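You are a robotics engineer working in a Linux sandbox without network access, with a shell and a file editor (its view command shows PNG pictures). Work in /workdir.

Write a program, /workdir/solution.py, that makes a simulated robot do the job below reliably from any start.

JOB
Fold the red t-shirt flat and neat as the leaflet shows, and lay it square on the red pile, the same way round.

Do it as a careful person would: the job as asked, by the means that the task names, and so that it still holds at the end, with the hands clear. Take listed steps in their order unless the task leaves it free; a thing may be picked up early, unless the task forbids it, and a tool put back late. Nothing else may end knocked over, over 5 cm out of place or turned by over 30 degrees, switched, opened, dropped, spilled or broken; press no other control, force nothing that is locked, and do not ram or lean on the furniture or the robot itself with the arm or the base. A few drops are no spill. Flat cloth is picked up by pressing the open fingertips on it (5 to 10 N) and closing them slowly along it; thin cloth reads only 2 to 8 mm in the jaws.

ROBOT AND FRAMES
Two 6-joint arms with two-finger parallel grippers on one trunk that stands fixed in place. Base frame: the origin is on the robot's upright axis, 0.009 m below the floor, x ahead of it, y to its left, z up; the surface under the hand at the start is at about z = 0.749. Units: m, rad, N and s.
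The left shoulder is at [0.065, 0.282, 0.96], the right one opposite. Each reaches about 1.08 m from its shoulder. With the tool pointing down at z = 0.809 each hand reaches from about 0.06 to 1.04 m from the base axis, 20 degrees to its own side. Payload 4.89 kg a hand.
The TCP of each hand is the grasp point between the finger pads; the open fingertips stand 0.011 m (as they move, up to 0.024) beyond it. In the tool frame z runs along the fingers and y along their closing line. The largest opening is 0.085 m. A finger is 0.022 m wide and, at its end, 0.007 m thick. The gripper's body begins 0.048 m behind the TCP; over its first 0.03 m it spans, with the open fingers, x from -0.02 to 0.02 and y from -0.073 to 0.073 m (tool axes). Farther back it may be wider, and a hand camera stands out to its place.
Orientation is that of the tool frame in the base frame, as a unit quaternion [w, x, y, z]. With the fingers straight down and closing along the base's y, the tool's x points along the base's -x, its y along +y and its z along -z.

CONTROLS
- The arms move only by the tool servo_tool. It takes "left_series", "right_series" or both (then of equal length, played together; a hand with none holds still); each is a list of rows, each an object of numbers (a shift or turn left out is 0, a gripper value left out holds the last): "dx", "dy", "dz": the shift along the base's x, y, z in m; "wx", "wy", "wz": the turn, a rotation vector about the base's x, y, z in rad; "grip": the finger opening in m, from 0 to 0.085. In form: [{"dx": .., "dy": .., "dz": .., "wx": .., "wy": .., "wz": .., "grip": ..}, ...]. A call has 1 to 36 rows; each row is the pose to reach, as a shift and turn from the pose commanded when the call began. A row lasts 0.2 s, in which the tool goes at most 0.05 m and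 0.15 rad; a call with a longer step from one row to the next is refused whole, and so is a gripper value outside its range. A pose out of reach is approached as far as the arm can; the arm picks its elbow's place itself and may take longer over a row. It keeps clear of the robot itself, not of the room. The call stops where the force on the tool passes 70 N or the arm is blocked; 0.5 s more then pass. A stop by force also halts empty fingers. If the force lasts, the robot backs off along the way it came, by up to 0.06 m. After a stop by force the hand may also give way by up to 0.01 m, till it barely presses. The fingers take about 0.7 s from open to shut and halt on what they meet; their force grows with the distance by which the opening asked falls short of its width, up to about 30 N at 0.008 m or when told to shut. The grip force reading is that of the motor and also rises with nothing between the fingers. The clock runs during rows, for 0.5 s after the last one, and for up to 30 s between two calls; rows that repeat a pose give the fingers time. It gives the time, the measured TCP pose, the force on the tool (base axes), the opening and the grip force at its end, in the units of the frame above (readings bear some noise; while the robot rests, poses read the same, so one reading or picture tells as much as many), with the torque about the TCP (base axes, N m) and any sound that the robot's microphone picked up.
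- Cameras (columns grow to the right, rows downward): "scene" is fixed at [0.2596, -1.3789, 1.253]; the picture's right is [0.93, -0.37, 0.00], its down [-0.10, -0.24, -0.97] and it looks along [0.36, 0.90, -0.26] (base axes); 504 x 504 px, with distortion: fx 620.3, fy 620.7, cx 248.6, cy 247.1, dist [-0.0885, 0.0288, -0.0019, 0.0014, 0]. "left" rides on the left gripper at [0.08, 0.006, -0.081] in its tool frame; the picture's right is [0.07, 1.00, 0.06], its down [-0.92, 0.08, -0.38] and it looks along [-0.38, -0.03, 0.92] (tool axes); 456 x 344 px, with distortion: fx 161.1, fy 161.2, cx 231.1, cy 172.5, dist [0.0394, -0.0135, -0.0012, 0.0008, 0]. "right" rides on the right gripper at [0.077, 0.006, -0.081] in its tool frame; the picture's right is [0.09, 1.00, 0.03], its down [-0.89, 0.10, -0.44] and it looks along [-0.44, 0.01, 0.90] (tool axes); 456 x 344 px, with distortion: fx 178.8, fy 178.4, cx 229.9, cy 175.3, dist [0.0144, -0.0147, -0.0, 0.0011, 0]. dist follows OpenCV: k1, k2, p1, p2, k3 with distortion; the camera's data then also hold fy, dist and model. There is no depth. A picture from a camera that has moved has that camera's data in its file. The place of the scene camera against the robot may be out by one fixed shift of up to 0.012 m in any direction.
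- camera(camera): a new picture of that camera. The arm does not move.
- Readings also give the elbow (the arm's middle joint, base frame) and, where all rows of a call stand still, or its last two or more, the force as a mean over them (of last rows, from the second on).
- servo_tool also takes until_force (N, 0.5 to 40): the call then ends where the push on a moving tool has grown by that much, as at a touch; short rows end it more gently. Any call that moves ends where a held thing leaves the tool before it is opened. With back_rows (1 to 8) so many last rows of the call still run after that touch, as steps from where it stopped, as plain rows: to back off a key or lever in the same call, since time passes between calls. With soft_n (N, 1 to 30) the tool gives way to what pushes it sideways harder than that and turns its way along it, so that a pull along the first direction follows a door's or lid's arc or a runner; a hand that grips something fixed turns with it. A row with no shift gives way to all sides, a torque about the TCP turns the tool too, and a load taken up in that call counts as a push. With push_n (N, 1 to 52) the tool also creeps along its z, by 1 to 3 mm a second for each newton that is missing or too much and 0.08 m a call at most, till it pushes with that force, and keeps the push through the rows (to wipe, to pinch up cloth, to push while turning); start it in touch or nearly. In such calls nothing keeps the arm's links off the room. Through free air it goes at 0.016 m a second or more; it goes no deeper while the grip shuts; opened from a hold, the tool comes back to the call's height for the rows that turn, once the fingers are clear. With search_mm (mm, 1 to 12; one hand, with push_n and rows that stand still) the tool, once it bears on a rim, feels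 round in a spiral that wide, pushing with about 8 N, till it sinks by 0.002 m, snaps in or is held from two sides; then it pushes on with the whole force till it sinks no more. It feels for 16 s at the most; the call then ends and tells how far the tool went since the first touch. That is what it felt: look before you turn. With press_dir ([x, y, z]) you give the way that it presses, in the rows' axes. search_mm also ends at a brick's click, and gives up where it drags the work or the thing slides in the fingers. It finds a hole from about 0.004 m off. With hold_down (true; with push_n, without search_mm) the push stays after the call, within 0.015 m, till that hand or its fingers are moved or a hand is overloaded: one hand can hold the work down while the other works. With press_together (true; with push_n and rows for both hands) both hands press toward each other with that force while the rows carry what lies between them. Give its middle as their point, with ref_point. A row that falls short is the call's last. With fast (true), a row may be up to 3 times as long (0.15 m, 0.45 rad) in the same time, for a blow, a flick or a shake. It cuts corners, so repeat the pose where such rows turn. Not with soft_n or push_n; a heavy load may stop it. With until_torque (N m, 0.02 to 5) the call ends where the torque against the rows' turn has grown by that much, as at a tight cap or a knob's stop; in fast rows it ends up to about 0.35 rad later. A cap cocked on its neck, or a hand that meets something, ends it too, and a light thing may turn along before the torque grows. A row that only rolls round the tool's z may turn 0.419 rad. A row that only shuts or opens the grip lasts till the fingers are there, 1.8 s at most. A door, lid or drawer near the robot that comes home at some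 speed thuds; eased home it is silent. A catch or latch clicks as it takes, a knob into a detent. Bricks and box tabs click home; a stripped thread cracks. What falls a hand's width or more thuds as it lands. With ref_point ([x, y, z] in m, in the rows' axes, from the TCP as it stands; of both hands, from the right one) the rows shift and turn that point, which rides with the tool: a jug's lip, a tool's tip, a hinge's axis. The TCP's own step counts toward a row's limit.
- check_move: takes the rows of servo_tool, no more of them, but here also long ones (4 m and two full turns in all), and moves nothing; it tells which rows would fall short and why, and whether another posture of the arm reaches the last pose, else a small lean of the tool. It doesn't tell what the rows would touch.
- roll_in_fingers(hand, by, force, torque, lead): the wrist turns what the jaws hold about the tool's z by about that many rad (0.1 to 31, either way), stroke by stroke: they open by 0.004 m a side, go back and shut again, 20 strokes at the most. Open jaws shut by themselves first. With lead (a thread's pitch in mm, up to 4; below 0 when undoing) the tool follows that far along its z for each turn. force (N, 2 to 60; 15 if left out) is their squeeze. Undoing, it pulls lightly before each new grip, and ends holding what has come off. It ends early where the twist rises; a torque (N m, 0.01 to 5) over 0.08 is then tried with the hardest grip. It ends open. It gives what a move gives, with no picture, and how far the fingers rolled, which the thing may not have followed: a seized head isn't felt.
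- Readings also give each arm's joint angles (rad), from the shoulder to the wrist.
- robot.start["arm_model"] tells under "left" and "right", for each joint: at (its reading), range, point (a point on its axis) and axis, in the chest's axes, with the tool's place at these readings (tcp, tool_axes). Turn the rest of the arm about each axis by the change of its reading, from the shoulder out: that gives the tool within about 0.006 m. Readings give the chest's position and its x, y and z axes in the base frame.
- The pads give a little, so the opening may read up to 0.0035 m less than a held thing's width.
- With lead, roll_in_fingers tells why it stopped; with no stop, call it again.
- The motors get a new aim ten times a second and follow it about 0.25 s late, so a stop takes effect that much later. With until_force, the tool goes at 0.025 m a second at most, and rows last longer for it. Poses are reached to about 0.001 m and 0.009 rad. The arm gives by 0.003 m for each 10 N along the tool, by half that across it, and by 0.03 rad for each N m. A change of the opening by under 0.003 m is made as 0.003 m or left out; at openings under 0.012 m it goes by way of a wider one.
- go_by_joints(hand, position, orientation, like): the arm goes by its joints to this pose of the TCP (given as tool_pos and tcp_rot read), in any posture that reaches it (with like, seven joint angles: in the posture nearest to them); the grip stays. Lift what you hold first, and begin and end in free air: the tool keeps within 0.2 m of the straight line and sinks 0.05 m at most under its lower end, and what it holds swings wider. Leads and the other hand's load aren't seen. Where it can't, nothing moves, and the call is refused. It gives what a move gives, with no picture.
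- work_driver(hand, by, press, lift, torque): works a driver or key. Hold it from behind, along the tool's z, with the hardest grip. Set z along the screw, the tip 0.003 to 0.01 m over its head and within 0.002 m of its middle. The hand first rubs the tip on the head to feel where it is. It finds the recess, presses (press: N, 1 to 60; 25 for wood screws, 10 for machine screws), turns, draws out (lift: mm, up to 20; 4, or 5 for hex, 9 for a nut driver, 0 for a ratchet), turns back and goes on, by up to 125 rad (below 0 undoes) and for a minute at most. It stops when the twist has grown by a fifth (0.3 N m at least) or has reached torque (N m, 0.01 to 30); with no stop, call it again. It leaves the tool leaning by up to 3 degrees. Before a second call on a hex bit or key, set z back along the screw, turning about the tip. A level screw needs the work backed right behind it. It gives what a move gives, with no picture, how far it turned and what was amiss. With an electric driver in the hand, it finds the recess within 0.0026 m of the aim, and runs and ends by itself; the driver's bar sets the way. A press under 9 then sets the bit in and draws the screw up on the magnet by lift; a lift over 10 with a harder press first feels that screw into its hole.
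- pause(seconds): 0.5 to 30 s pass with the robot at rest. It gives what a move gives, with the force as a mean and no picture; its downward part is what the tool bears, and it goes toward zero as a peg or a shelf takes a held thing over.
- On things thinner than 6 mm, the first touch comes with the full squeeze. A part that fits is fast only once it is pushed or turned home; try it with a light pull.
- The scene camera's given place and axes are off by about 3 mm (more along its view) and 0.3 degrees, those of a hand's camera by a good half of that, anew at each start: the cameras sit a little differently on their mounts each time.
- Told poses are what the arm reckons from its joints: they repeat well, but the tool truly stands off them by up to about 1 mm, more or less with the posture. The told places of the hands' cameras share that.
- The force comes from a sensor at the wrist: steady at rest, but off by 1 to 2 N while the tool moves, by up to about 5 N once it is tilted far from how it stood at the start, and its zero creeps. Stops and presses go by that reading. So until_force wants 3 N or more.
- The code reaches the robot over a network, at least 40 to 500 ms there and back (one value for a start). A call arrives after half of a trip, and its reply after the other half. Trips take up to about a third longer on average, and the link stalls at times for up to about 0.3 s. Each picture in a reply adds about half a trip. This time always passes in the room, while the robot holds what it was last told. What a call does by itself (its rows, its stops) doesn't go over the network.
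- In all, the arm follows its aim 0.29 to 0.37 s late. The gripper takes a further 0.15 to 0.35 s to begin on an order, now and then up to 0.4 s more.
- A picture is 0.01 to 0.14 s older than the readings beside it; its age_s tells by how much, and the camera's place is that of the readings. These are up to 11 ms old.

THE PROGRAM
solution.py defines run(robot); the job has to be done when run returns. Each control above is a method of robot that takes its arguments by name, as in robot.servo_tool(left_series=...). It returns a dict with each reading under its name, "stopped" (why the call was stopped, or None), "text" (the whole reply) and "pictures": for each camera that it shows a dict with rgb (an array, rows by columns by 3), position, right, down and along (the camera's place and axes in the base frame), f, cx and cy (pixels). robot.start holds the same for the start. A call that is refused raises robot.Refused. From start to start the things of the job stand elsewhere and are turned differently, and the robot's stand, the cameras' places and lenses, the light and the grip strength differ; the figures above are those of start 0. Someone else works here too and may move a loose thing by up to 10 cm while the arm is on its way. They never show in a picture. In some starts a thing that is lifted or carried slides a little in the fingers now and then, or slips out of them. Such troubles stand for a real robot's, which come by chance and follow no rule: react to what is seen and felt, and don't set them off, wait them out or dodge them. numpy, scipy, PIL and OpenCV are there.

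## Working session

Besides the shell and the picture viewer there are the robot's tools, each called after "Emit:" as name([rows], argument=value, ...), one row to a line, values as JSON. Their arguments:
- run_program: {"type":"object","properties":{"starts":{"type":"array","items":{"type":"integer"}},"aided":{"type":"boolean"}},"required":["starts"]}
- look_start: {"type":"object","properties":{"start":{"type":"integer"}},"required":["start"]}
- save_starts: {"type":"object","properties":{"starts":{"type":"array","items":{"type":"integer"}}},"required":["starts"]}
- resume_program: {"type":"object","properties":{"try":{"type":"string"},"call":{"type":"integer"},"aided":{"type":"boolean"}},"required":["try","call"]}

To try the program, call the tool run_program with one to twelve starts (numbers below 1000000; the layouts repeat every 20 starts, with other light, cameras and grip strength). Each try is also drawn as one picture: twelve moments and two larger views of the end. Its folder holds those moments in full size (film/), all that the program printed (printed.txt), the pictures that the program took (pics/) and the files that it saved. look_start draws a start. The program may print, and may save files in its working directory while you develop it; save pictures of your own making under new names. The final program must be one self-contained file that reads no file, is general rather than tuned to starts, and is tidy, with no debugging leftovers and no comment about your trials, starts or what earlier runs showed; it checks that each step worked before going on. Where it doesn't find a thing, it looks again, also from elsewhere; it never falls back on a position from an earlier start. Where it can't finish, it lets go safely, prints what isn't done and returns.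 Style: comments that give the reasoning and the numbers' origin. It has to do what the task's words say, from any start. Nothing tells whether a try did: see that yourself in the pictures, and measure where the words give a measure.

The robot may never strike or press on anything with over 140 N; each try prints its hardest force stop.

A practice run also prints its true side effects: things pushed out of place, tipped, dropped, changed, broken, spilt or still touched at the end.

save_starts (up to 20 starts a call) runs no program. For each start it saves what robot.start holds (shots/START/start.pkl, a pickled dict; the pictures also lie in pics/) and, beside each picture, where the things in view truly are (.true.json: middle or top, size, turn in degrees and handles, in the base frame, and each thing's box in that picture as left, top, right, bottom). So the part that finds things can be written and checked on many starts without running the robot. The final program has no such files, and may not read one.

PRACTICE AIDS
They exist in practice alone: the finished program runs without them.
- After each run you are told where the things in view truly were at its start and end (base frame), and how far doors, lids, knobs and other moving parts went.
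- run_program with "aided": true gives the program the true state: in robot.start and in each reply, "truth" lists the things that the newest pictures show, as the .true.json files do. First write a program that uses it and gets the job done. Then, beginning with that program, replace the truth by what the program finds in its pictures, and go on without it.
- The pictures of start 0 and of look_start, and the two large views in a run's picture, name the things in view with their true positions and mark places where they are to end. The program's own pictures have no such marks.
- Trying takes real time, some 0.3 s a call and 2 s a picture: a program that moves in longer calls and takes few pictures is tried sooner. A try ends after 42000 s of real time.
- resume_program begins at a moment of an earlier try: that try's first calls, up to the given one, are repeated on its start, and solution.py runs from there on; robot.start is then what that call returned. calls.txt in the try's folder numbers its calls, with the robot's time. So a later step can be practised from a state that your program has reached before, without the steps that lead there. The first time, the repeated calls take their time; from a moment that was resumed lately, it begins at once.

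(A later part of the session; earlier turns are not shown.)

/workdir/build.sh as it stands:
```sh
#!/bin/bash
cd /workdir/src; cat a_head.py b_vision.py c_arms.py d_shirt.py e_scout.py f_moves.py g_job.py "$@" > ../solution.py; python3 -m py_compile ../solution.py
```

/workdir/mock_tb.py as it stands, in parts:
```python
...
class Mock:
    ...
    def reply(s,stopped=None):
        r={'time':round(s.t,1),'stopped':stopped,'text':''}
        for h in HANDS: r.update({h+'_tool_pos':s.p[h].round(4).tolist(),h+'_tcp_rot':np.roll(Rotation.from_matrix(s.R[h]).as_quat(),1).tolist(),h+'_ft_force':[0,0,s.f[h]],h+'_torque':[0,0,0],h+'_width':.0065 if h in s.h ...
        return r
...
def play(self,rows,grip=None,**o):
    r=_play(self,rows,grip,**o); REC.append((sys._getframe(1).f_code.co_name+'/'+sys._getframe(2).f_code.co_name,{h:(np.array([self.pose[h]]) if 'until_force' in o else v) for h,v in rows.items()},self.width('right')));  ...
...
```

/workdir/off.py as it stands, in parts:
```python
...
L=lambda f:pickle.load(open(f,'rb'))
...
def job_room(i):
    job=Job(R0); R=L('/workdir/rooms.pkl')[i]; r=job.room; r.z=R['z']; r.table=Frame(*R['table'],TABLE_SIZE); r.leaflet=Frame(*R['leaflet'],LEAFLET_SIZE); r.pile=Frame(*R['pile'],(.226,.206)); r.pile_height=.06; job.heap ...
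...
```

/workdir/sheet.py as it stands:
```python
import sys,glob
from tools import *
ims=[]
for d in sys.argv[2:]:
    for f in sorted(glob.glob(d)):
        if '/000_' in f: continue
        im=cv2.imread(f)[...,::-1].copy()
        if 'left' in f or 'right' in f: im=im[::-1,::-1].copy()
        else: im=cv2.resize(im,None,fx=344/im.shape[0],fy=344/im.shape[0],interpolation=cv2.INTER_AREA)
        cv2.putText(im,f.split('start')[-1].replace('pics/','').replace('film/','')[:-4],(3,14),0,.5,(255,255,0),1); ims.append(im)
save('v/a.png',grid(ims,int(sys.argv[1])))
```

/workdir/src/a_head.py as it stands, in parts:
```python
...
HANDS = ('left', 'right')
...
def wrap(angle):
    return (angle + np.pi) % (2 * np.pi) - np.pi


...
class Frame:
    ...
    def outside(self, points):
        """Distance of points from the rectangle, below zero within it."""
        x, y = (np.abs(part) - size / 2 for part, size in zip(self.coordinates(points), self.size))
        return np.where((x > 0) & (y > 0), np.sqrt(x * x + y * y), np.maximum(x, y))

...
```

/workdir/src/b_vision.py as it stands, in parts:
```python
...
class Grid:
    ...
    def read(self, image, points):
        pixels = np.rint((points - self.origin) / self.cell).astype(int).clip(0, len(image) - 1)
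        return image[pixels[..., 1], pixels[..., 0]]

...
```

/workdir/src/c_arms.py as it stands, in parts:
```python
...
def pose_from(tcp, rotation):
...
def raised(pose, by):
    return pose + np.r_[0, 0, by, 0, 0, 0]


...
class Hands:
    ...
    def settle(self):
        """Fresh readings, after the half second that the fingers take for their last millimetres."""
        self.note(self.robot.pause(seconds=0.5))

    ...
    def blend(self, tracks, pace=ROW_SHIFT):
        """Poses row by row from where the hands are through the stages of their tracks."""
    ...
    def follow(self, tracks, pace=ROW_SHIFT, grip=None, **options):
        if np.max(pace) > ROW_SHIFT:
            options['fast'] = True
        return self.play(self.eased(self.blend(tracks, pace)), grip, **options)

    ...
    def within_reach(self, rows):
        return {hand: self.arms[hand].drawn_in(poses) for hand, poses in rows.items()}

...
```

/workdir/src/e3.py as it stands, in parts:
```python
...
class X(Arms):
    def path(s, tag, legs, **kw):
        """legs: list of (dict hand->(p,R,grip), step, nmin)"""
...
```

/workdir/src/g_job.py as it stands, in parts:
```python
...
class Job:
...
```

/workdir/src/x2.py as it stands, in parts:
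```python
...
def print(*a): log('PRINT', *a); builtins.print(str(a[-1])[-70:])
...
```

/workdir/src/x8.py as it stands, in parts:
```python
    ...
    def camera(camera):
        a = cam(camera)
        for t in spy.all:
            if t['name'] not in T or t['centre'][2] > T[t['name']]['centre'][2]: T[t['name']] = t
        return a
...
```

Emit:
resume_program(try="056_start667", call=31)

```text
start 667: the program ran to its end; ended at 87 s after 6 calls; force stops 0; side effects: cs shirt on the floor; picture: runs/058_start667/film.png
truly, at the start (base frame, m): red t-shirt middle [1.04, 0.087, 0.771], its own corners (two of the hem, then the upper outer ends) [[1.007, 0.16, 0.742], [1.01, 0.078, 0.745], [0.966, 0.042, 0.742], [1.074, 0.186, 0.742]], the middle of its top edge [1.083, -0.006, 0.75], 18% lying open; folded red t-shirt middle [0.716, -0.276, 0.793], turned -113.0 degrees; folded red t-shirt middle [0.72, -0.282, 0.772], turned -112.0 degrees; folded red t-shirt middle [0.729, -0.277, 0.751], turned -115.0 degrees
truly, at the end (base frame, m): red t-shirt middle [0.276, -0.056, 0.022], its own corners (two of the hem, then the upper outer ends) [[0.249, -0.062, 0.002], [0.244, 0.084, 0.008], [0.279, 0.122, 0.009], [0.255, -0.218, 0.007]], the middle of its top edge [0.206, 0.003, 0.055], 28% lying open
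{'time': 81.7, 'stopped': 'stopped in row 26 (right hand): the held thing left the tool; the commanded pose is now the measured one', 'left_tool_pos': [0.5649, 0.2997, 1.2794], 'right_tool_pos': [0.5103, -0.0259, 1.2802], 'left_width': 0.009, 'right_width': 0.0097, 'left_finger_force': 0.2, 'right_finger_force': 0.1, 'left_ft_force': [-0.6, -0.4, -0.3], 'right_ft_force': [0.2, 0.7, 0.0]}
time: 81.7
left_tool_pos: [0.5649, 0.2997, 1.2794]
left_tcp_rot: [-0.001, 0.085, 0.996, 0.002]
left_ft_force: [-0.6, -0.4, -0.3]
left_torque: [0.06, -0.1, -0.01]
left_width: 0.009
left_finger_force: 0.2
left_joint angles: [-0.024, 0.082, 0.0, 1.131, 1.211, 1.574, -0.195]
left_elbow: [0.0951, 0.414, 1.3841]
right_tool_pos: [0.5103, -0.0259, 1.2802]
right_tcp_rot: [0.003, 0.997, -0.082, -0.001]
right_ft_force: [0.2, 0.7, 0.0]
right_torque: [-0.1, 0.02, 0.01]
right_width: 0.0097
right_finger_force: 0.1
right_joint angles: [0.496, 0.298, 0.0, 0.862, 1.155, 1.574, -2.482]
right_elbow: [0.167, -0.35
{'time': 82.9, 'stopped': None, 'left_tool_pos': [0.5648, 0.2997, 1.2795], 'right_tool_pos': [0.5105, -0.0261, 1.2801], 'left_width': 0.009, 'right_width': 0.0097, 'left_finger_force': 0.1, 'right_finger_force': 0.0, 'left_ft_force': [-0.7, -0.5, 0.2], 'right_ft_force': [0.4, 0.1, 0.1]}
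{'time': 84.1, 'stopped': None, 'left_tool_pos': [0.5648, 0.2997, 1.2795], 'right_tool_pos': [0.5105, -0.0261, 1.2802], 'left_width': 0.009, 'right_width': 0.0097, 'left_finger_force': 0.0, 'right_finger_force': 0.1, 'left_ft_force': [-0.7, -0.5, 0.2], 'right_ft_force': [0.8, -0.2, -0.3]}
{'time': 85.3, 'stopped': None, 'left_tool_pos': [0.5648, 0.2997, 1.2795], 'right_tool_pos': [0.5105, -0.0261, 1.2801], 'left_width': 0.009, 'right_width': 0.0097, 'left_finger_force': 0.1, 'right_finger_force': 0.1, 'left_ft_force': [-0.7, -0.2, 0.2], 'right_ft_force': [0.4, -0.1, 0.0]}
{'time': 86.5, 'stopped': None, 'left_tool_pos': [0.5648, 0.2997, 1.2795], 'right_tool_pos': [0.5105, -0.0261, 1.2801], 'left_width': 0.009, 'right_width': 0.0097, 'left_finger_force': 0.1, 'right_finger_force': 0.0, 'left_ft_force': [-0.8, -0.2, 0.3], 'right_ft_force': [0.3, 0.0, 0.0]}
[]
[]
```

```bash
cd /workdir && ./build.sh && md5sum solution.py && cat mock.py | cut -c1-260; cat src/dev.py src/x2.py | cut -c1-220; sed -n 10,40p src/a_head.py
```

```text
5f0838c8ac5604ee0433fe33127ffd80  solution.py
"""kinematic stand-in for the robot: python3 mock.py ROOM [START]"""
import sys,os,pickle,time
i=int(sys.argv[1]); st=sys.argv[2] if len(sys.argv)>2 else str(i)
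R=pickle.load(open('/workdir/rooms.pkl','rb'))[i]; S0=pickle.load(open('/workdir/shots/2/start.pkl','rb'))
d=f'/workdir/mk/m_start{st}'; os.system(f'rm -rf {d}'); os.makedirs(d); os.chdir(d)
exec(compile(open('/workdir/solution.py').read(),'/workdir/solution.py','exec'))
SEEN=set()
def pf(p,R,y):
    q=pose_from(p,R); q[3]=y+wrap(q[3]-y); return q
def warn(*a):
    f=sys._getframe(2); n=[]
    while f: n.append(f.f_code.co_name); f=f.f_back
    k=(a[0],*[x for x in n if x not in('servo_tool','play','follow','g')][:3])
    if k not in SEEN: SEEN.add(k); builtins.print(*a,*k[1:])
class Mock:
    class Refused(Exception): pass
    def __init__(s):
        s.start=S0; s.p={h:np.array(S0[h+'_tool_pos']) for h in HANDS}; s.R={h:Rotation.from_quat(np.roll(S0[h+'_tcp_rot'],-1)).as_matrix() for h in HANDS}
        s.w={h:.085 for h in HANDS}; s.f={h:0 for h in HANDS}; s.t=0; s.awake=0; s.hold={}; s.arms={h:Arm(h,S0) for h in HANDS}; s.yaw={h:0 for h in HANDS}
        g=lattice(np.arange(-.3,.3,.003),np.arange(-.3,.3,.003)).reshape(-1,2); poly=OUTLINE[::4].astype('f4')
        s.M=g[[cv2.pointPolygonTest(poly,tuple(q),False)>0 for q in g]]
        v=TOP-s.M[:,0]; s.pr=(v>.103)&(np.abs(s.M[:,1])<(0.2-v)*.44)|(np.abs(v-.235)<.014)&(np.abs(s.M[:,1])<.063); s.up=np.ones(len(s.M),bool); s.lay=np.zeros(len(s.M))
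        s.X=Frame(R['heap'][0],R['heap'][1]-np.pi/2).world(s.M*[.3,.42]); s.heap=True; s.up[:]=False
        s.table=Frame(*R['table'],TABLE_SIZE); s.pile=Frame(*R['pile'],(.228,.205)); s.z=R['z']
    def tip(s,h): return s.p[h]+.024*s.R[h][:,2]
    def floor(s,h):
        t=s.tip(h); Rm=np.abs(s.R[h][2]); b=s.z+.06*(s.pile.outside(t)<-.02); on=np.linalg.norm(s.X-t[:2],axis=1).min()<.02
        return b+max(.006*on-Rm[1]*s.w[h]/2,Rm[1]*(s.w[h]/2+.007))+.011*Rm[0]-tip_rise(s.w[h])
    def reply(s,stopped=None):
        r={'time':round(s.t,1),'stopped':stopped,'text':''}
        for h in HANDS: r.update({h+'_tool_pos':s.p[h].round(4).tolist(),h+'_tcp_rot':np.roll(Rotation.from_matrix(s.R[h]).as_quat(),1).tolist(),h+'_ft_force':[0,0,s.f[h]],h+'_torque':[0,0,0],h+'_width':.0065 if h in s.hold else round(s.w[h],4),h+'_finger_forc
        return r
    def pause(s,seconds): return s.reply()
    def servo_tool(s,left_series=None,right_series=None,fast=False,until_force=None,push_n=None,**k):
        ser={h:x for h,x in (('left',left_series),('right',right_series)) if x}; p0=dict(s.p); R0=dict(s.R); n=len(next(iter(ser.values()))); assert n<=36
        t0={h:s.tip(h) for h in ser}; stop=None; T=s.t
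        for j in range(n):
            s.t+=.2
            for h,rows in ser.items():
                r=rows[j]; p=p0[h]+[r.get(c,0) for c in('dx','dy','dz')]; Rm=Rotation.from_rotvec([r.get(c,0) for c in('wx','wy','wz')]).as_matrix()@R0[h]
                m=3 if fast else 1
                if np.linalg.norm(p-s.p[h])>.05*m+.01*bool(push_n) or Rotation.from_matrix(Rm@s.R[h].T).magnitude()>.15*m: raise s.Refused(f'row {j} too long {np.linalg.norm(p-s.p[h])} {Rotation.from_matrix(Rm@s.R[h].T).magnitude()}')
                s.p[h],s.R[h]=p,Rm; s.w[h]=r.get('grip',s.w[h]); assert 0<=s.w[h]<=.085
                if s.tip(h)[2]<s.z+.02 and -.02<s.pile.outside(s.tip(h))<.015:
                    l=s.pile.local(s.tip(h)); ax=np.abs(l).argmax(); mv=-np.sign(l[ax])*s.pile.axes[ax]*(.015-s.pile.outside(s.tip(h))); s.pile.centre+=mv; s.X+=mv
                pen=s.floor(h)-s.tip(h)[2]; s.f[h]=0
                if push_n and s.w[h]>.06 and np.linalg.norm((s.tip(h)-t0[h])[:2])>.005: pen=0
                if push_n or pen>0:
                    s.f[h]=7; s.p[h]=p+[0,0,pen]
                    if until_force: stop='as much as was asked'
                    elif pen>.004 and not push_n: warn('  !! pressed',h,round(pen,3))
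            P={h:pf(s.p[h],s.R[h],s.yaw[h]) for h in HANDS}; s.yaw={h:P[h][3] for h in HANDS}; sh={h:s.arms[h].shape(P[h]) for h in HANDS}
            for h in ser:
                if sh[h][1]>.008 or sh[h][2]<-.04: warn('  !! reach',h,j,P[h].round(2),sh[h][1].round(3),sh[h][2].round(3))
            if gap_between(sh['left'][0],sh['right'][0])<-.01: warn('  !! arms',j,gap_between(sh['left'][0],sh['right'][0]).round(3))
            for h in ser:
                dist=np.linalg.norm(s.X-s.tip(h)[:2],axis=1)
                if s.w[h]<.002 and h not in s.hold and s.f[h] and dist.min()<.01: s.hold[h]=None; s.top=0; s.trail=[]
                if h in s.hold and push_n: s.hold[h]=(s.tip(h)[:2],P[h][3])
            if s.hold:
                mid=np.mean([s.tip(h) for h in s.hold],0); s.top=max(s.top,mid[2]-s.z); s.trail.append(mid)
                if until_force and len(s.hold)==2 and np.linalg.norm(s.tip('left')-s.tip('right'))>.46: stop='as much as was asked'
                if all(s.w[h]>.01 for h in s.hold): s.release()
            if stop: break
        s.t+=.7
        if push_n and all(s.w[h]>.06 for h in ser):
            a=np.mean([t0[h] for h in ser],0)[:2]; b=np.mean([s.tip(h) for h in ser],0)[:2]; h=list(ser)[0]
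            if s.pile.outside(a)<0: s.pile.centre+=b-a
            else: s.X=Frame(b,wrap(s.yaw[h]-pf(p0[h],R0[h],0)[3])).world(s.X-a)
        if s.hold or push_n or (not until_force and min(min(s.tip(h)[2],t0[h][2]) for h in ser)<s.z+.04): s.awake+=s.t-T
        return s.reply(stop)
    def release(s):
        A=np.array([v[0] for v in s.hold.values()]); B=np.array([s.tip(h)[:2] for h in s.hold]); tr=np.array(s.trail); a,b=A.mean(0),B.mean(0)
        if s.top>.3:
            back=unit(tr[np.flatnonzero(tr[:,2]>s.z+.2)[-1],:2]-b)
            if s.pile.outside(b)<0:
                u=unit(s.X.mean(0)-a); s.X=Frame(b,angle_of(back)).world(Frame(a,angle_of(u)).local(s.X)*[1,-1]); s.up=~s.up; s.lay=-s.lay
            elif s.heap:
                l=unit(s.tip('left')[:2]-s.tip('right')[:2]); v=TOP-.16-s.M[:,0]; s.X=b+np.abs(v)[:,None]*back+s.M[:,1:]*l*.95
                s.up=(v<0)^(left_of(back)@l<0); s.lay=s.up*1.; s.heap=False
            else:
                l0=unit(A[0]-A[1]); u=left_of(l0); u*=np.sign((s.X.mean(0)-a)@u); l1=unit(B[0]-B[1]); k=np.linalg.norm(s.X-A[0],axis=1).argmin()
                s.up[:]=s.up[k]^((left_of(u)@l0)*(left_of(back)@l1)<0); s.lay[:]=0
                s.X=b+(s.M[:,:1]+TOP-.025)*back+s.M[:,1:]*np.sign(s.M[k,1])*l1
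        elif s.top<.035: s.X=s.X+b-a
        else:
            u=unit(b-a); e=(s.X-(a+b)/2)@u; m=e<0; s.X[m]-=2*e[m,None]*u; s.up[m]=~s.up[m]; s.lay[m]=2*s.lay.max()+1-s.lay[m]
        s.hold={}
    def camera(s,camera):
        s.t+=.3
        h=camera if camera in HANDS else 'left'; p=dict(S0['pictures'][h]); R0=Rotation.from_quat(np.roll(S0[h+'_tcp_rot'],-1)).as_matrix(); D=s.R[h]@R0.T
        p['position']=s.p[h]+D@(np.array(p['position'])-S0[h+'_tool_pos']); p['dist']=[0]*5; p['fy']=p['f']
        for k in('right','down','along'): p[k]=D@p[k]
        u,v=np.meshgrid(np.arange(456),np.arange(344)); ray=((u-p['cx'])/p['f'])[...,None]*p['right']+((v-p['cy'])/p['f'])[...,None]*p['down']+p['along']
        hit=lambda z:(p['position']+ray*((z-p['position'][2])/np.minimum(ray[...,2:],-1e-3)))[...,:2]
        im=np.full((344,456,3),130,'u1'); q=hit(s.z+.055); im[s.pile.outside(q)<0]=(170,50,50); l=s.pile.local(q); vv=.114-l[...,0]; im[(vv>.103)&(np.abs(l[...,1])<(.2-vv)*.44)]=(230,200,80)
        tex=np.zeros((600,600),'u1'); o=np.argsort(s.lay,kind='stable'); c=np.rint((s.X[o]+[0,1.2])/.004).astype(int); tex[c[:,1],c[:,0]]=1+((s.pr&s.up)*(1+(TOP-s.M[:,0]>.21)))[o]
        q=((hit(s.z+(.07 if s.pile.outside(s.X.mean(0))<0 else .004))+[0,1.2])/.004).astype('f4'); t=cv2.remap(cv2.medianBlur(tex,3),q,None,cv2.INTER_NEAREST); im[t==1]=(170,50,50); im[t==2]=(230,200,80); im[t==3]=(230,225,225)
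        p['rgb']=im; return dict(s.reply(),pictures={camera:p})
def survey(self):
    r=self.room; r.z=R['z']; r.table=Frame(*R['table'],TABLE_SIZE); r.leaflet=Frame(*R['leaflet'],LEAFLET_SIZE); r.pile=Frame(*R['pile'],(.23,.21)); r.pile_height=.06; self.shirt_at=np.array(R['heap'][0]); self.measure_pile()
Scout.survey=survey
REC=[]
_play=Hands.play
def play(self,rows,grip=None,**o):
    r=_play(self,rows,grip,**o); REC.append((sys._getframe(1).f_code.co_name+'/'+sys._getframe(2).f_code.co_name,{h:(np.array([self.pose[h]]) if 'until_force' in o else v) for h,v in rows.items()},self.width('right'))); return r
Hands.play=play
m=Mock(); t0=time.time(); print=log
run(m); builtins.print('room',i,'sim',round(m.t),'awake',round(m.awake),'cpu',round(time.time()-t0),'on pile',m.pile.local(m.X).min(0).round(3),m.pile.local(m.X).max(0).round(3))
pickle.dump(REC,open('rec.pkl','wb'))

# ---------------- development only
import os, time, pickle, builtins
_LOG = open('log.txt', 'w')
def log(*a):
    with np.printoptions(precision=3, suppress=True, linewidth=200):
        builtins.print(*a, file=_LOG, flush=True)
try: START = int(os.getcwd().split('start')[-1].split('_')[0])
except ValueError: START = 0
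class Spy:
    def __init__(s, robot):
        s.r = robot; s.start = robot.start; s.Refused = robot.Refused; s.n = 0; s.t0 = time.time(); s.truth = None; s.all = []; s.t = 0
    def camera(s, camera):
        r = s.r.camera(camera=camera); s.n += 1
        s.all = r.get('truth', [])
        for t in s.all:
            if t['name'] == 'red t-shirt' and t != s.truth:
                new = s.truth is None or t['own_corners'] != s.truth['own_corners']
                s.truth = t
                if new: log(f'#{s.n}   truth', t['own_corners'], t['neck'], t['top_z'], t['lies_open'])
        return r
    def servo_tool(s, **k):
        import sys
        f = sys._getframe(1); names = []
        while f and len(names) < 2:
            if f.f_code.co_name not in ('play', 'follow'): names.append(f.f_code.co_name)
            f = f.f_back
        r = s.r.servo_tool(**k); s.n += 1
        if names[0] != 'go' or r['stopped']:
            log(f"#{s.n} [{time.time()-s.t0:.0f} t={r['time']} +{r['time']-s.t:.1f}] {names[0]}", *[f"{h[0]}:{np.round(r[h+'_tool_pos'],3).tolist()} F{r[h+'_ft_force']} w{r[h+'_width']} g{r[h+'_finger_force']}".replace('
        s.t = r['time']
        return r
    def __getattr__(s, name):
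        s.n += 1
        return getattr(s.r, name)
_pic = Hands.picture
def _picture(self, hand):
    p = _pic(self, hand)
    os.makedirs('pk', exist_ok=True); pickle.dump(p, open(f'pk/{self.robot.n:03d}_{hand}.pkl', 'wb'))
    return p
Hands.picture = _picture
def mvs(job, centre, z, name, hand='right'):
    h = job.hands; pics = []
    for d in ((0, 0), (0.1, 0.02), (0.02, 0.11), (-0.11, 0.03), (-0.02, -0.11)):
        pics.append(h.look(centre - [0.03, 0], z - job.room.z + 0.26, centre + d, [hand]))
    pickle.dump((pics, centre, z, h.robot.all), open(name + '.mvs', 'wb'))

def _trace(name):
    cls = next(c for c in (Slider, Spreader, Folder, Stacker, Job) if name in vars(c)); f = getattr(cls, name)
    def g(self, *a, **k):
        F = self.shirt.frame
        if name != 'fetch': log(f'>> {name} cpu={time.process_time():.0f}')
        r = f(self, *a, **k)
        if name == 'fetch' and r: log('>> SLID', F.centre, np.degrees(F.angle).round(), self.shirt.frame.centre, np.degrees(self.shirt.frame.angle).round())
        return r
    setattr(cls, name, g)
for _n in ('shake_out','hang_from_one_hand','fetch','lay_by_hem','fold_side','fold_hem','put_on_pile','put_down','trail','take_off_pile','push_home'): _trace(_n)
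_fit = Sight.fit
def _f(self, outline, *a):
    frame, misfit = _fit(self, outline, *a); log('fit', np.ptp(outline, axis=0), round(misfit, 3), frame.centre, round(np.degrees(frame.angle), 1)); return frame, misfit
Sight.fit = _f
_tp = Stacker.transfer_plan
def _t(self, sight):
    plan = _tp(self, sight); P = np.array(list(plan.values())); inw = P[::-1, :, :2] - P[:, :, :2]; inw /= np.linalg.norm(inw, axis=-1, keepdims=True)
    log('toe', round(self.planner.plan(self.transfer_tracks(sight))[0], 1), np.degrees(dot(P[..., 4:], inw)).round().astype(int).tolist()); return plan
Stacker.transfer_plan = _t
_sight = Scout.sight_shirt
def _s(self):
    r = self.hands.robot
    s = _sight(self)
    if s: pickle.dump((self.room.z, s.rim, s.pizza, r.truth), open(f'pk/{r.n:03d}.sight', 'wb')); log('sight', r.n, s.centre, round(s.area, 4))
    self.count = getattr(self, 'count', 0) + 1
    if time.time() - r.t0 > LIMIT or self.count > 32: raise GiveUp('time')
    return s
Scout.sight_shirt = _s
def print(*a): log('PRINT', *a); builtins.print(str(a[-1])[-70:])
LIMIT = 10000
_pd = Job.put_down
def _p(self):
    self.fails = getattr(self, 'fails', 0) + 1
    for h in (*HANDS, 'scene'): self.hands.robot.camera(camera=h)
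    if self.fails == 14: raise GiveUp('fails')
    return _pd(self)
Job.put_down = _p
_mp = Scout.measure_pile
def _m(self, *a):
    _mp(self, *a); r = self.room; f = lambda F: (F.centre, F.angle)
    log('pile', self.hands.robot.n, r.pile.centre, round(np.degrees(r.pile.angle), 1), r.pile.size, round(r.pile_height, 4), [(t['centre'], t['yaw'] + 90) for t in self.hands.robot.all if t['name'].startswith('folded')])
    if not os.path.exists('room.pkl'): pickle.dump(dict(z=r.z, table=f(r.table), leaflet=f(r.leaflet), pile=f(r.pile), pile_height=r.pile_height, heap=(self.shirt_at, 0)), open('room.pkl', 'wb'))
Scout.measure_pile = _m
_rest = Job.rest
def _r(job):
    if job.room.pile_height > 0.075:
        job.hands.robot.camera(camera='scene')
        mvs(job, job.room.pile.centre, job.room.z + job.room.pile_height - FOLDED_HEIGHT, 'end')
    return _rest(job)
Job.rest = _r
_run = run
def run(robot): _run(Spy(robot))
from scipy.spatial import cKDTree
from scipy.spatial.transform import Rotation

HANDS = ('left', 'right')
SIDE = {'left': 1, 'right': -1}

# Sizes of the things, in m, as the cameras measure them.
TABLE_SIZE = (0.70, 1.20)
LEAFLET_SIZE = (0.193, 0.42)
LEAFLET_HEIGHT = 0.265
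LEAFLET_LEAN = 0.135           # how far its top edge stands behind its foot
DRAWING_ROWS = (0.41, 0.77)    # its six red drawings: shares of its height, and places across
DRAWING_COLUMNS = (-0.133, 0, 0.133)
ROUGH_TABLE_Z = 0.74           # the task's height over the floor; the robot's stand varies, so it is then felt


class Setback(Exception):
    """A step did not work, but looking again and going on may mend it."""


class GiveUp(Exception):
    """The job cannot be finished."""


# ---------------------------------------------------------------- plane geometry

def unit(v):
    return np.asarray(v, float) / np.linalg.norm(v)


def dot(a, b):
```

```bash
cd /workdir && grep -l "held thing left" runs/*/printed.txt runs/*/log.txt 2>/dev/null | cut -d/ -f2 | sort -u | tr '\n' ' '; echo; grep -h -o "ff[=: ][^ ]* [^ ]*" runs/050_start64*/log.txt | head -5; head -c 1500 runs/050_start642/log.txt; python3 - <<'EOF'
import pickle
R=pickle.load(open('/workdir/rooms.pkl','rb')); print(len(R), sorted(R)[:400])
print(R[7])
EOF
```

```text
008_start102 008_start2 025_start212 027_start305 028_start207 040_start415 042_start415 049_start415 049_start638 050_start207 050_start307 056_start658 056_start667 058_start667 
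219 [0, 1, 2, 3, 4, 5, 6, 7, 8, 9, 10, 11, 12, 13, 14, 15, 16, 17, 18, 19, 22, 24, 27, 28, 32, 36, 38, 39, 42, 62, 82, 102, 122, 200, 201, 202, 203, 204, 205, 206, 207, 208, 209, 210, 211, 212, 213, 214, 215, 216, 217, 218, 219, 220, 221, 222, 223, 224, 225, 226, 227, 228, 229, 230, 231, 232, 233, 234, 235, 236, 237, 238, 239, 240, 241, 242, 243, 244, 245, 246, 247, 248, 249, 250, 251, 252, 253, 254, 255, 256, 257, 258, 259, 300, 301, 302, 303, 304, 305, 306, 307, 308, 309, 310, 311, 312, 313, 314, 315, 316, 317, 318, 319, 400, 401, 402, 406, 410, 411, 412, 413, 415, 416, 417, 419, 500, 501, 502, 503, 504, 505, 506, 507, 508, 509, 510, 511, 512, 513, 514, 515, 516, 517, 518, 519, 520, 521, 522, 523, 524, 525, 526, 527, 528, 529, 530, 531, 532, 533, 534, 535, 536, 537, 538, 539, 540, 541, 542, 543, 544, 545, 546, 547, 548, 549, 550, 551, 552, 553, 554, 555, 556, 557, 558, 559, 600, 601, 602, 603, 604, 605, 606, 607, 608, 609, 610, 611, 612, 613, 614, 615, 616, 617, 618, 619, 620, 621, 622, 623, 624, 625, 626, 627, 628, 629, 632, 638, 1019, 500003]
{'z': 0.736, 'table': (array([ 0.79820269, -0.38166314]), -0.6894050545377601), 'leaflet': ([np.float64(0.7482026915743708), np.float64(-0.7966631405770284)], np.float64(5.6286868376817125)), 'pile': ([0.529, -0.576], np.float64(-0.4014257279586958)), 'heap': ([0.853, -0.213], np.float64(0.9272952180016123))}head: cannot open 'runs/050_start642/log.txt' for reading: No such file or directory
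```

```bash
cd /workdir && grep -H "held thing left" runs/*/log.txt | grep -v PRINT | cut -c6-260; echo; python3 - <<'EOF'
import re,glob,collections
import numpy as np
D=[]
for f in glob.glob('/workdir/runs/04[0-9]_*/log.txt')+glob.glob('/workdir/runs/050_*/log.txt'):
    for l in open(f):
        m=re.match(r'#\d+ \[.*?\] (\w+) ',l)
        if not m: continue
        for w,g in re.findall(r'w(-?[\d.]+)g(-?[\d.]+)',l.replace(' ','')):
            w,g=float(w),float(g)
            if 0.001<w<0.028: D.append((m.group(1),w,g,f.split('/')[3],l[:6]))
print(len(D))
for k in set(d[0] for d in D):
    g=np.array([d[2] for d in D if d[0]==k]); print(k,len(g),np.percentile(g,[0,1,5,50,100]).round(1))
for d in sorted(D,key=lambda d:d[2])[:40]: print(d)
EOF
```

```text
008_start102/log.txt:[1120.8 t=33.4] lift2 l:[0.5469, 0.3386, 1.2461] F[0.2, 0.0, -0.7] w0.0 g26.1 r:[0.5481, -0.0583, 1.2391] F[0.3, -0.3, -0.3] w0.0044 g6.5 stopped in row 9 (left hand): the held thing left the tool; the commanded pose is now the measur
008_start2/log.txt:[1111.0 t=34.9] stretch l:[0.6502, 0.3851, 1.1822] F[1.5, 0.3, 0.4] w0.0 g17.2 r:[0.6497, -0.1459, 1.1798] F[-0.4, -0.3, -1.3] w0.0036 g21.1 stopped in row 1 (left hand): the held thing left the tool; the commanded pose is now the measu
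025_start212/log.txt:#32 [355 t=82.5 +1.6] shake_out l:[0.291 -0.167 1.288] F[0.4 -0.4 -1.1] w0.0031 g39.8 r:[0.581 -0.38 1.289] F[0.6 0.2 -0.8] w0.0 g0.0 row 4 (right hand): the held thing left the tool; the commanded 
027_start305/log.txt:#36 [279 t=71.0 +1.8] go l:[0.675 0.052 1.056] F[-0.1 -0.2 -0.4] w0.0299 g0.1 r:[0.48 -0.45 1.232] F[-0.2 -0.5 -0.1] w0.0299 g0.2 row 5 (left hand): the held thing left the tool; the commanded p
028_start207/log.txt:#253 [2459 t=641.8 +1.2] push_pile_back r:[0.674 -0.322 0.824] F[1.6 2.4 0.2] w0.0847 g0.0 row 3 (right hand): the held thing left the tool; the commanded 
040_start415/log.txt:#170 [3975 t=441.0 +1.5] slide l:[0.944 0.123 0.839] F[-0.2 -0.3 -0.5] w0.0853 g0.0 r:[0.822 -0.081 0.839] F[-1.2 0.4 0.3] w0.0853 g0.0 row 2 (left hand): the held thing left the tool; the commanded p
042_start415/log.txt:#178 [4362 t=493.2 +1.6] go l:[0.619 -0.018 0.806] F[-0.2 -0.9 -0.9] w0.0853 g0.0 r:[0.872 0.088 0.878] F[-1.0 0.5 -0.7] w0.0853 g0.1 row 4 (left hand): the held thing left the tool; the commanded p
049_start415/log.txt:#269 [8955 t=793.6 +1.5] go l:[0.634 0.038 0.847] F[0.1 0.0 -0.4] w0.0853 g0.1 r:[0.714 -0.149 0.849] F[-1.3 0.4 -0.1] w0.0853 g0.0 row 3 (left hand): the held thing left the tool; the commanded p
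049_start638/log.txt:#47 [1773 t=122.9 +6.2] lift l:[0.582 0.244 1.287] F[0.8 0.3 -1.2] w0.0024 g21.6 r:[0.488 -0.073 1.287] F[-0.8 -0.1 0.1] w0.0 g17.7 row 26 (right hand): the held thing left the tool; the commanded
050_start207/log.txt:#149 [3663 t=412.1 +1.8] go l:[0.668 -0.149 0.783] F[0.8 -2.4 -0.9] w0.0851 g0.0 r:[0.834 -0.004 0.815] F[0.5 -0.1 0.0] w0.0851 g0.1 row 6 (left hand): the held thing left the tool; the commanded p
050_start307/log.txt:#458 [10093 t=1477.3 +6.6] lift l:[0.571 0.166 1.286] F[0.0 -0.1 -0.3] w0.0064 g25.8 r:[0.515 -0.164 1.284] F[0.3 0.4 0.2] w0.0 g32.0 row 28 (right hand): the held thing left the tool; the commanded

3368
fold 452 [ 2.   2.8  4.2 10.9 44.7]
lift 588 [ 2.3  3.3  4.6 12.4 44.1]
shake_out 598 [ 2.6  3.7  6.3 20.8 44.2]
put_on_pile 282 [ 2.6  8.2 12.7 23.1 42.9]
lay_by_hem 296 [ 3.3  3.9  4.4 10.4 42.9]
pinch 1102 [ 2.2  3.4  5.1 13.4 45.1]
take_off_pile 8 [15.9 15.9 16.1 22.8 35.9]
experiment 16 [10.5 10.6 11.1 18.6 21.2]
trail 26 [ 7.7  8.   9.2 26.  39.9]
('fold', 0.0046, 2.0, '050_start638', '#77 [2')
('fold', 0.0036, 2.1, '042_start616', '#76 [1')
('fold', 0.0036, 2.2, '048_start626', '#76 [2')
('pinch', 0.0046, 2.2, '048_start638', '#60 [1')
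('lift', 0.0046, 2.3, '049_start638', '#186 [')
('pinch', 0.0038, 2.4, '050_start638', '#47 [1')
('lift', 0.0038, 2.5, '049_start638', '#217 [')
('pinch', 0.0046, 2.5, '050_start638', '#76 [2')
('put_on_pile', 0.0049, 2.6, '042_start612', '#190 [')
('shake_out', 0.0038, 2.6, '048_start638', '#149 [')
('lift', 0.0035, 2.6, '049_start638', '#66 [2')
('fold', 0.0032, 2.7, '041_start602', '#62 [1')
('shake_out', 0.0035, 2.7, '049_start638', '#67 [2')
('fold', 0.0028, 2.7, '050_start638', '#104 [')
('shake_out', 0.0035, 2.8, '049_start638', '#68 [2')
('fold', 0.0032, 2.9, '041_start601', '#80 [2')
('lift', 0.004, 2.9, '041_start602', '#31 [4')
('fold', 0.0028, 3.0, '050_start638', '#106 [')
('fold', 0.0027, 3.1, '042_start616', '#62 [1')
('pinch', 0.0053, 3.1, '049_start18', '#30 [5')
('lift', 0.003, 3.1, '049_start18', '#62 [2')
('lift', 0.0038, 3.1, '048_start638', '#147 [')
('fold', 0.0032, 3.1, '048_start632', '#84 [2')
('fold', 0.0032, 3.1, '048_start632', '#84 [2')
('pinch', 0.0049, 3.1, '050_start638', '#76 [2')
('fold', 0.0043, 3.2, '041_start606', '#62 [1')
('lift', 0.0043, 3.3, '041_start601', '#47 [1')
('fold', 0.0032, 3.3, '048_start626', '#62 [1')
('shake_out', 0.004, 3.3, '041_start602', '#33 [7')
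('pinch', 0.004, 3.3, '041_start602', '#75 [1')
('lay_by_hem', 0.003, 3.3, '049_start18', '#63 [2')
('lift', 0.0035, 3.3, '049_start638', '#101 [')
('pinch', 0.0038, 3.3, '049_start638', '#185 [')
('shake_out', 0.0038, 3.3, '049_start638', '#219 [')
('fold', 0.0028, 3.3, '050_start638', '#105 [')
('pinch', 0.0032, 3.4, '048_start626', '#61 [1')
('pinch', 0.0068, 3.4, '040_start18', '#30 [3')
('pinch', 0.0038, 3.4, '048_start638', '#146 [')
('pinch', 0.0032, 3.4, '048_start632', '#83 [1')
('pinch', 0.0038, 3.4, '049_start638', '#65 [2')
```

```bash
cd /workdir && cat > t50.py <<'EOF'
from off import *
import time
fs=sorted(glob.glob('mk/m_start*/rec.pkl'),key=os.path.getmtime)
if sys.argv[1:]: fs=[f'mk/m_start{a}/rec.pkl' for a in sys.argv[1:]]
for f in fs[-60:]:
    i=int(f.split('start')[1].split('/')[0])
    try: job=job_room(i)
    except KeyError: continue
    r=job.room; out=[]
    for name,rows,w in L(f):
        n=name.split('/')[-1]
        if n in('lift','put_on_pile'):
            mid=np.mean([v[:,:3] for v in rows.values()],0); mid=mid[mid[:,2]>r.z+.1]
            if len(mid): out.append(f'{n[:4]} {r.table.outside(mid).max():+.2f}')
    print(i,time.strftime('%d %H:%M',time.gmtime(os.path.getmtime(f))),*out)
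EOF
python3 t50.py
```

```text
13 04 01:52
12 04 03:25 put_ -0.09 put_ -0.10
16 04 03:27
1 04 05:11
8 04 05:16 put_ -0.13 put_ -0.14
4 04 05:17 put_ -0.16 put_ -0.17
10 04 05:18 put_ -0.17 put_ -0.18
305 04 06:47 put_ -0.17 put_ -0.17
303 04 06:47 put_ -0.12 put_ -0.04
28 04 10:18 lift -0.01 lift +0.13 put_ -0.15 put_ -0.13
223 04 10:19 lift +0.00 lift +0.09 put_ -0.18 put_ -0.09
419 04 13:51 lift +0.15 lift +0.19 put_ -0.13 put_ -0.12
38 04 13:58 lift +0.09 lift +0.13 put_ -0.16 put_ -0.12
39 04 17:23 lift -0.08 lift +0.06 put_ -0.05 put_ -0.07 put_ -0.12
201 04 19:58 lift -0.13 lift +0.11
3 04 20:17 lift -0.05 lift +0.07 put_ -0.05 put_ -0.06 put_ -0.13
5 04 20:18 lift -0.02 lift +0.07 put_ -0.04 put_ -0.06 put_ -0.13
621 04 22:39 lift -0.18 lift +0.13
627 04 22:41 lift -0.06 lift +0.14 put_ -0.14 put_ -0.15 put_ -0.18
247 04 22:42 lift +0.13 lift +0.16
227 05 02:38 lift -0.02 lift +0.13 put_ -0.14 put_ -0.15 put_ -0.17
19 05 02:44 lift +0.18 lift +0.15 put_ -0.12 put_ -0.12 put_ -0.07
615 05 02:44 lift +0.18 lift +0.13 put_ -0.08 put_ -0.08 put_ -0.11
415 05 02:50 lift +0.18 lift +0.11 put_ -0.22 put_ -0.15 put_ -0.11
629 05 02:52 lift -0.13 lift -0.01 put_ -0.09 put_ -0.11 put_ -0.13
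7 05 02:52 lift -0.09 lift -0.22 put_ -0.16 put_ -0.16 put_ -0.13
18 05 02:53 lift -0.12 lift +0.14 put_ -0.13 put_ -0.12 put_ -0.08
219 05 02:55 lift +0.18 lift +0.17 put_ -0.11 put_ -0.11 put_ -0.07
2 05 06:21 lift -0.08 lift -0.01 put_ -0.10 put_ -0.11 put_ -0.14
0 05 06:21 lift -0.10 lift +0.02 put_ -0.18 put_ -0.13 put_ -0.10
638 05 06:22 lift +0.18 lift +0.10 put_ -0.25 put_ -0.12 put_ -0.08
207 05 06:22 lift -0.06 lift -0.21 put_ -0.12 put_ -0.12 put_ -0.12Traceback (most recent call last):
  File "/workdir/t50.py", line 6, in <module>
    i=int(f.split('start')[1].split('/')[0])
ValueError: invalid literal for int() with base 10: '2tb'
```

```bash
cd /workdir && cat > src/x9.py <<'EOF'

def run(robot):
    job = Job(robot); h = job.hands
    def show(r):
        print(r['time'], r['stopped'], *[f"{k[0]} {r[k+'_tool_pos']} w{r[k+'_width']} g{r[k+'_finger_force']} F{r[k+'_ft_force']}" for k in HANDS])
    show(robot.start); print({k: h.pose[k].round(2) for k in HANDS})
    for c in HANDS: robot.camera(camera=c)
    end = {'left': pose_from(np.array([0.5649, 0.2997, 1.2794]), Rotation.from_quat(np.roll([-0.001, 0.085, 0.996, 0.002], -1)).as_matrix()),
           'right': pose_from(np.array([0.5103, -0.0259, 1.2802]), Rotation.from_quat(np.roll([0.003, 0.997, -0.082, -0.001], -1)).as_matrix())}
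    for k in HANDS: end[k][3] = h.pose[k][3] + wrap(end[k][3] - h.pose[k][3])
    rows = h.within_reach(h.blend({k: [raised(h.pose[k], 0.04), end[k]] for k in HANDS}, [0.02, 0.035]))
    for n in range(0, len(rows['left']), 4):
        try: h.follow({k: rows[k][n:n + 4] for k in HANDS})
        except Setback as e: print(e)
        show(h.reply)
        if h.reply['stopped']: break
    for c in ('scene', *HANDS): robot.camera(camera=c)
EOF
./build.sh x9.py
```

```text
(no output)
```

Emit:
resume_program(try="056_start667", call=30)

```text
start 667: the program crashed; ended at 75 s after 0 calls; force stops 0; side effects: cs shirt is still touched; picture: runs/059_start667/film.png
truly, at the start (base frame, m): red t-shirt middle [1.04, 0.087, 0.771], its own corners (two of the hem, then the upper outer ends) [[1.007, 0.16, 0.742], [1.01, 0.078, 0.745], [0.966, 0.042, 0.742], [1.074, 0.186, 0.742]], the middle of its top edge [1.083, -0.006, 0.75], 18% lying open; folded red t-shirt middle [0.716, -0.276, 0.793], turned -113.0 degrees; folded red t-shirt middle [0.72, -0.282, 0.772], turned -112.0 degrees; folded red t-shirt middle [0.729, -0.277, 0.751], turned -115.0 degrees
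truly, at the end (base frame, m): red t-shirt middle [1.034, 0.083, 0.769], its own corners (two of the hem, then the upper outer ends) [[1.006, 0.16, 0.742], [1.006, 0.075, 0.744], [0.963, 0.035, 0.741], [1.076, 0.19, 0.741]], the middle of its top edge [1.083, -0.006, 0.751], 18% lying open; folded red t-shirt middle [0.729, -0.277, 0.751], turned -115.0 degrees; folded red t-shirt middle [0.716, -0.276, 0.793], turned -113.0 degrees; folded red t-shirt middle [0.72, -0.282, 0.772], turned -112.0 degrees
Traceback (most recent call last):
  File "solution.py", line 2226, in run
    job = Job(robot); h = job.hands
  File "solution.py", line 2128, in __init__
    self.hands = Hands(robot, self.room)
                 ~~~~~^^^^^^^^^^^^^^^^^^
  File "solution.py", line 774, in __init__
    camera = robot.start['pictures'][hand]
             ~~~~~~~~~~~~~~~~~~~~~~~^^^^^^
KeyError: 'left'
```

```bash
cd /workdir && ./build.sh && md5sum solution.py
```

```text
5f0838c8ac5604ee0433fe33127ffd80  solution.py
```

```bash
cd /workdir && python3 - <<'EOF'
s=open('src/x9.py').read()
s=s.replace("    job = Job(robot); h = job.hands\n","    robot.start['pictures'] = {c: robot.camera(camera=c)['pictures'][c] for c in HANDS}\n    job = Job(robot); h = job.hands\n")
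open('src/x9.py','w').write(s)
EOF
./build.sh x9.py
```

```text
(no output)
```

Emit:
resume_program(try="056_start667", call=30)

```text
start 667: the program ran to its end; ended at 88 s after 13 calls; force stops 0; side effects: cs shirt on the floor; picture: runs/060_start667/film.png
truly, at the start (base frame, m): red t-shirt middle [1.04, 0.087, 0.771], its own corners (two of the hem, then the upper outer ends) [[1.007, 0.16, 0.742], [1.01, 0.078, 0.745], [0.966, 0.042, 0.742], [1.074, 0.186, 0.742]], the middle of its top edge [1.083, -0.006, 0.75], 18% lying open; folded red t-shirt middle [0.716, -0.276, 0.793], turned -113.0 degrees; folded red t-shirt middle [0.72, -0.282, 0.772], turned -112.0 degrees; folded red t-shirt middle [0.729, -0.277, 0.751], turned -115.0 degrees
truly, at the end (base frame, m): red t-shirt middle [0.535, 0.018, 0.018], its own corners (two of the hem, then the upper outer ends) [[0.562, -0.13, 0.006], [0.571, -0.06, 0.002], [0.36, 0.144, 0.002], [0.652, -0.001, 0.055]], the middle of its top edge [0.466, -0.074, 0.002], 31% lying open
75.4 None l [1.0574, 0.192, 0.7697] w0.009 g0.2 F[-2.0, 2.4, 7.8] r [0.9638, 0.024, 0.7679] w0.0051 g2.0 F[0.5, -0.8, 8.1]
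{'left': array([ 1.07,  0.19,  0.75,  0.05,  0.57, -0.04]), 'right': array([ 0.98,  0.02,  0.75,  2.64,  0.65, -0.27])}
78.2 None l [1.0313, 0.1972, 0.8266] w0.009 g0.8 F[-2.6, 0.7, -1.3] r [0.9414, 0.0211, 0.8251] w0.0047 g0.6 F[0.5, -2.0, -0.7]
80.1 None l [0.9343, 0.2183, 0.9279] w0.009 g0.4 F[-1.4, 0.0, -0.7] r [0.85, 0.0117, 0.9278] w0.0047 g0.6 F[0.9, -1.2, -0.4]
81.8 None l [0.8352, 0.2412, 1.0217] w0.009 g0.0 F[-1.6, -0.1, -1.1] r [0.7589, 0.0017, 1.0211] w0.0047 g0.5 F[0.5, 0.0, -0.1]
83.7 None l [0.7367, 0.2615, 1.1162] w0.009 g0.2 F[-1.3, 1.2, -1.1] r [0.6687, -0.0082, 1.1168] w0.0047 g1.0 F[-0.6, -0.1, -0.5]
85.6 None l [0.6394, 0.2842, 1.2087] w0.009 g0.1 F[-0.2, 0.0, -0.4] r [0.5786, -0.0186, 1.2096] w0.0097 g0.4 F[0.6, -0.7, -0.3]
stopped in row 1 (right hand): the held thing left the tool; the commanded pose is now the measured one
86.6 stopped in row 1 (right hand): the held thing left the tool; the commanded pose is now the measured one l [0.6205, 0.2872, 1.2273] w0.009 g0.0 F[-0.6, 0.2, -0.8] r [0.5612, -0.0202, 1.2279] w0.0097 g0.1 F[0.5, -0.8, -0.8]
```

```bash
cd /workdir && ./build.sh && md5sum solution.py
```

```text
5f0838c8ac5604ee0433fe33127ffd80  solution.py
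```

```bash
cd /workdir && grep -n "PINCH_OPENING *=" src/*.py && python3 - <<'EOF'
s=open('src/x9.py').read()
s=s.replace("    for c in HANDS: robot.camera(camera=c)\n","    print(robot.start['text'][-500:])\n    h.settle(); show(h.reply)\n    for _ in range(2):\n        h.play({k: np.array([h.pose[k]]) for k in HANDS}, 0); show(h.reply)\n    print(h.reply['text'][-300:])\n",1)
open('src/x9.py','w').write(s)
EOF
./build.sh x9.py; grep -E "\] (pinch|lift|shake_out|fold|lay_by_hem) " runs/050_start638/log.txt | sed -E 's/:\[[^]]*\] F\[[^]]*\]//g' | cut -c1-110 | head -50; python3 sheet.py 2 'runs/060_start667/pics/00[1-9]*.png'
```

```text
src/e_scout.py:5:PINCH_OPENING = 0.044
#31 [544 t=77.5 +3.6] pinch l w0.0046 g21.9 r w0.0032 g21.7 
#32 [740 t=81.8 +4.3] lift l w0.0046 g21.8 r w0.0032 g21.6 
#33 [855 t=85.2 +3.4] shake_out l w0.0046 g21.6 r w0.0032 g21.9 
#34 [1048 t=90.9 +5.7] shake_out l w0.0046 g21.5 r w0.0032 g21.2 
#47 [1276 t=130.7 +2.8] pinch l w0.0038 g5.1 r w0.0038 g2.4 
#48 [1358 t=133.8 +3.1] lift l w0.0032 g4.0 r w0.0024 g21.6 
#49 [1482 t=139.0 +5.2] lay_by_hem l w0.0032 g3.7 r w0.0024 g21.6 
#62 [1710 t=169.2 +2.8] pinch l w0.0035 g21.5 r w0.0032 g6.7 
#63 [1823 t=173.2 +4.0] fold l w0.0035 g21.8 r w0.0028 g5.7 
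#76 [2026 t=202.2 +2.8] pinch l w0.0046 g2.5 r w0.0049 g3.1 
#77 [2128 t=205.6 +3.4] fold l w0.0032 g21.8 r w0.0046 g2.0 
#103 [2686 t=273.2 +2.8] pinch l w0.0035 g6.7 r w0.0028 g3.4 
#104 [2899 t=281.2 +8.0] fold l w0.0024 g4.9 r w0.0028 g2.7 
#105 [3111 t=289.2 +8.0] fold l w0.0024 g5.0 r w0.0028 g3.3 
#106 [3153 t=290.6 +1.4] fold l w0.0024 g4.8 r w0.0028 g3.0 
#121 [3443 t=324.8 +2.8] pinch l w0.0073 g20.0 r w0.0084 g22.0 Traceback (most recent call last):
  File "/workdir/sheet.py", line 11, in <module>
    save('v/a.png',grid(ims,int(sys.argv[1])))
                   ~~~~^^^^^^^^^^^^^^^^^^^^^^
  File "/workdir/tools.py", line 19, in grid
    h=max(i.shape[0] for i in ims); w=max(i.shape[1] for i in ims)
ValueError: max() iterable argument is empty
```

Emit:
resume_program(try="056_start667", call=30)

```text
start 667: the program ran to its end; ended at 91 s after 14 calls; force stops 0; side effects: cs shirt is still touched; picture: runs/061_start667/film.png
truly, at the start (base frame, m): red t-shirt middle [1.04, 0.087, 0.771], its own corners (two of the hem, then the upper outer ends) [[1.007, 0.16, 0.742], [1.01, 0.078, 0.745], [0.966, 0.042, 0.742], [1.074, 0.186, 0.742]], the middle of its top edge [1.083, -0.006, 0.75], 18% lying open; folded red t-shirt middle [0.716, -0.276, 0.793], turned -113.0 degrees; folded red t-shirt middle [0.72, -0.282, 0.772], turned -112.0 degrees; folded red t-shirt middle [0.729, -0.277, 0.751], turned -115.0 degrees
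truly, at the end (base frame, m): red t-shirt middle [0.531, 0.153, 1.126], its own corners (two of the hem, then the upper outer ends) [[0.531, 0.33, 0.961], [0.53, 0.113, 0.96], [0.482, -0.029, 1.252], [0.54, 0.338, 1.229]], the middle of its top edge [0.537, 0.137, 1.053], 19% lying open
75.4 None l [1.0574, 0.192, 0.7697] w0.009 g0.2 F[-2.0, 2.4, 7.8] r [0.9638, 0.024, 0.7679] w0.0051 g2.0 F[0.5, -0.8, 8.1]
{'left': array([ 1.07,  0.19,  0.75,  0.05,  0.57, -0.04]), 'right': array([ 0.98,  0.02,  0.75,  2.64,  0.65, -0.27])}
: 2.0
right_joint angles: [0.44, 1.627, 0.0, 0.031, 2.182, 2.073, -2.335]
right_elbow: [0.441, -0.2331, 0.9362]
right hand out of reach, approached as far as the arm can: row 6 (row 6: joint 3 at its end (1 is at the shoulder); short by 0.001 m and 0.0 rad)
left joints allow a turn about the tool's z of: [3.142, -2.793]
right joints allow a turn about the tool's z of: [5.236, -0.698]
chest position: [-0.0004, -0.0001, 0.9601]
chest axes: [[1.0, 0.0, 0.0006], [0.0, 1.0, 0.0], [-0.0006, 0.0, 1.0]]
77.2 None l [1.0574, 0.1919, 0.7697] w0.009 g0.1 F[-1.7, 2.3, 7.7] r [0.9638, 0.0241, 0.7678] w0.0051 g1.7 F[0.0, -0.8, 8.6]
78.7 None l [1.057, 0.1903, 0.7695] w0.0047 g16.4 F[-1.6, 0.5, 7.7] r [0.9639, 0.0244, 0.7678] w0.0031 g23.6 F[0.5, -0.4, 8.3]
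79.7 None l [1.057, 0.1903, 0.7695] w0.0047 g16.2 F[-1.2, 0.4, 7.7] r [0.9639, 0.0244, 0.7678] w0.0031 g23.4 F[1.0, -0.6, 8.4]
.183, 2.077, -2.335]
right_elbow: [0.441, -0.233, 0.9339]
left joints allow a turn about the tool's z of: [3.142, -2.793]
right joints allow a turn about the tool's z of: [5.236, -0.698]
chest position: [-0.0004, -0.0001, 0.9601]
chest axes: [[1.0, 0.0, 0.0006], [0.0, 1.0, 0.0], [-0.0006, 0.0, 1.0]]
81.5 None l [1.0313, 0.1973, 0.8265] w0.0047 g15.9 F[-1.6, 0.3, -1.2] r [0.9412, 0.0211, 0.8254] w0.0031 g23.8 F[0.5, -0.5, 0.4]
83.2 None l [0.934, 0.2173, 0.9275] w0.0047 g16.0 F[-1.5, 0.2, -1.4] r [0.8503, 0.0116, 0.9269] w0.0031 g24.0 F[0.5, -0.8, -1.0]
84.9 None l [0.8349, 0.2398, 1.0214] w0.0047 g15.3 F[-2.1, 0.2, -0.5] r [0.7594, 0.0021, 1.0211] w0.0031 g23.5 F[0.3, -0.5, -0.6]
86.6 None l [0.737, 0.261, 1.1161] w0.0047 g15.9 F[-1.2, -0.1, -1.0] r [0.6682, -0.0079, 1.1169] w0.0031 g23.9 F[-0.1, -0.9, -1.1]
88.3 None l [0.6391, 0.2841, 1.2102] w0.0047 g15.6 F[-0.6, -0.2, -1.0] r [0.5785, -0.0182, 1.2103] w0.0031 g23.5 F[0.4, -0.4, -0.9]
89.8 None l [0.5647, 0.2993, 1.2788] w0.0047 g16.3 F[-0.4, -0.7, -0.1] r [0.5104, -0.0255, 1.28] w0.0031 g23.9 F[0.4, -0.3, -1.2]
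```

```bash
cd /workdir && ./build.sh && md5sum solution.py; ls runs/060_start667/pics
```

```text
5f0838c8ac5604ee0433fe33127ffd80  solution.py
041_left.json
041_left.png
042_right.json
042_right.png
043_left.json
043_left.png
044_right.json
044_right.png
053_scene.json
053_scene.png
054_left.json
054_left.png
055_right.json
055_right.png
```

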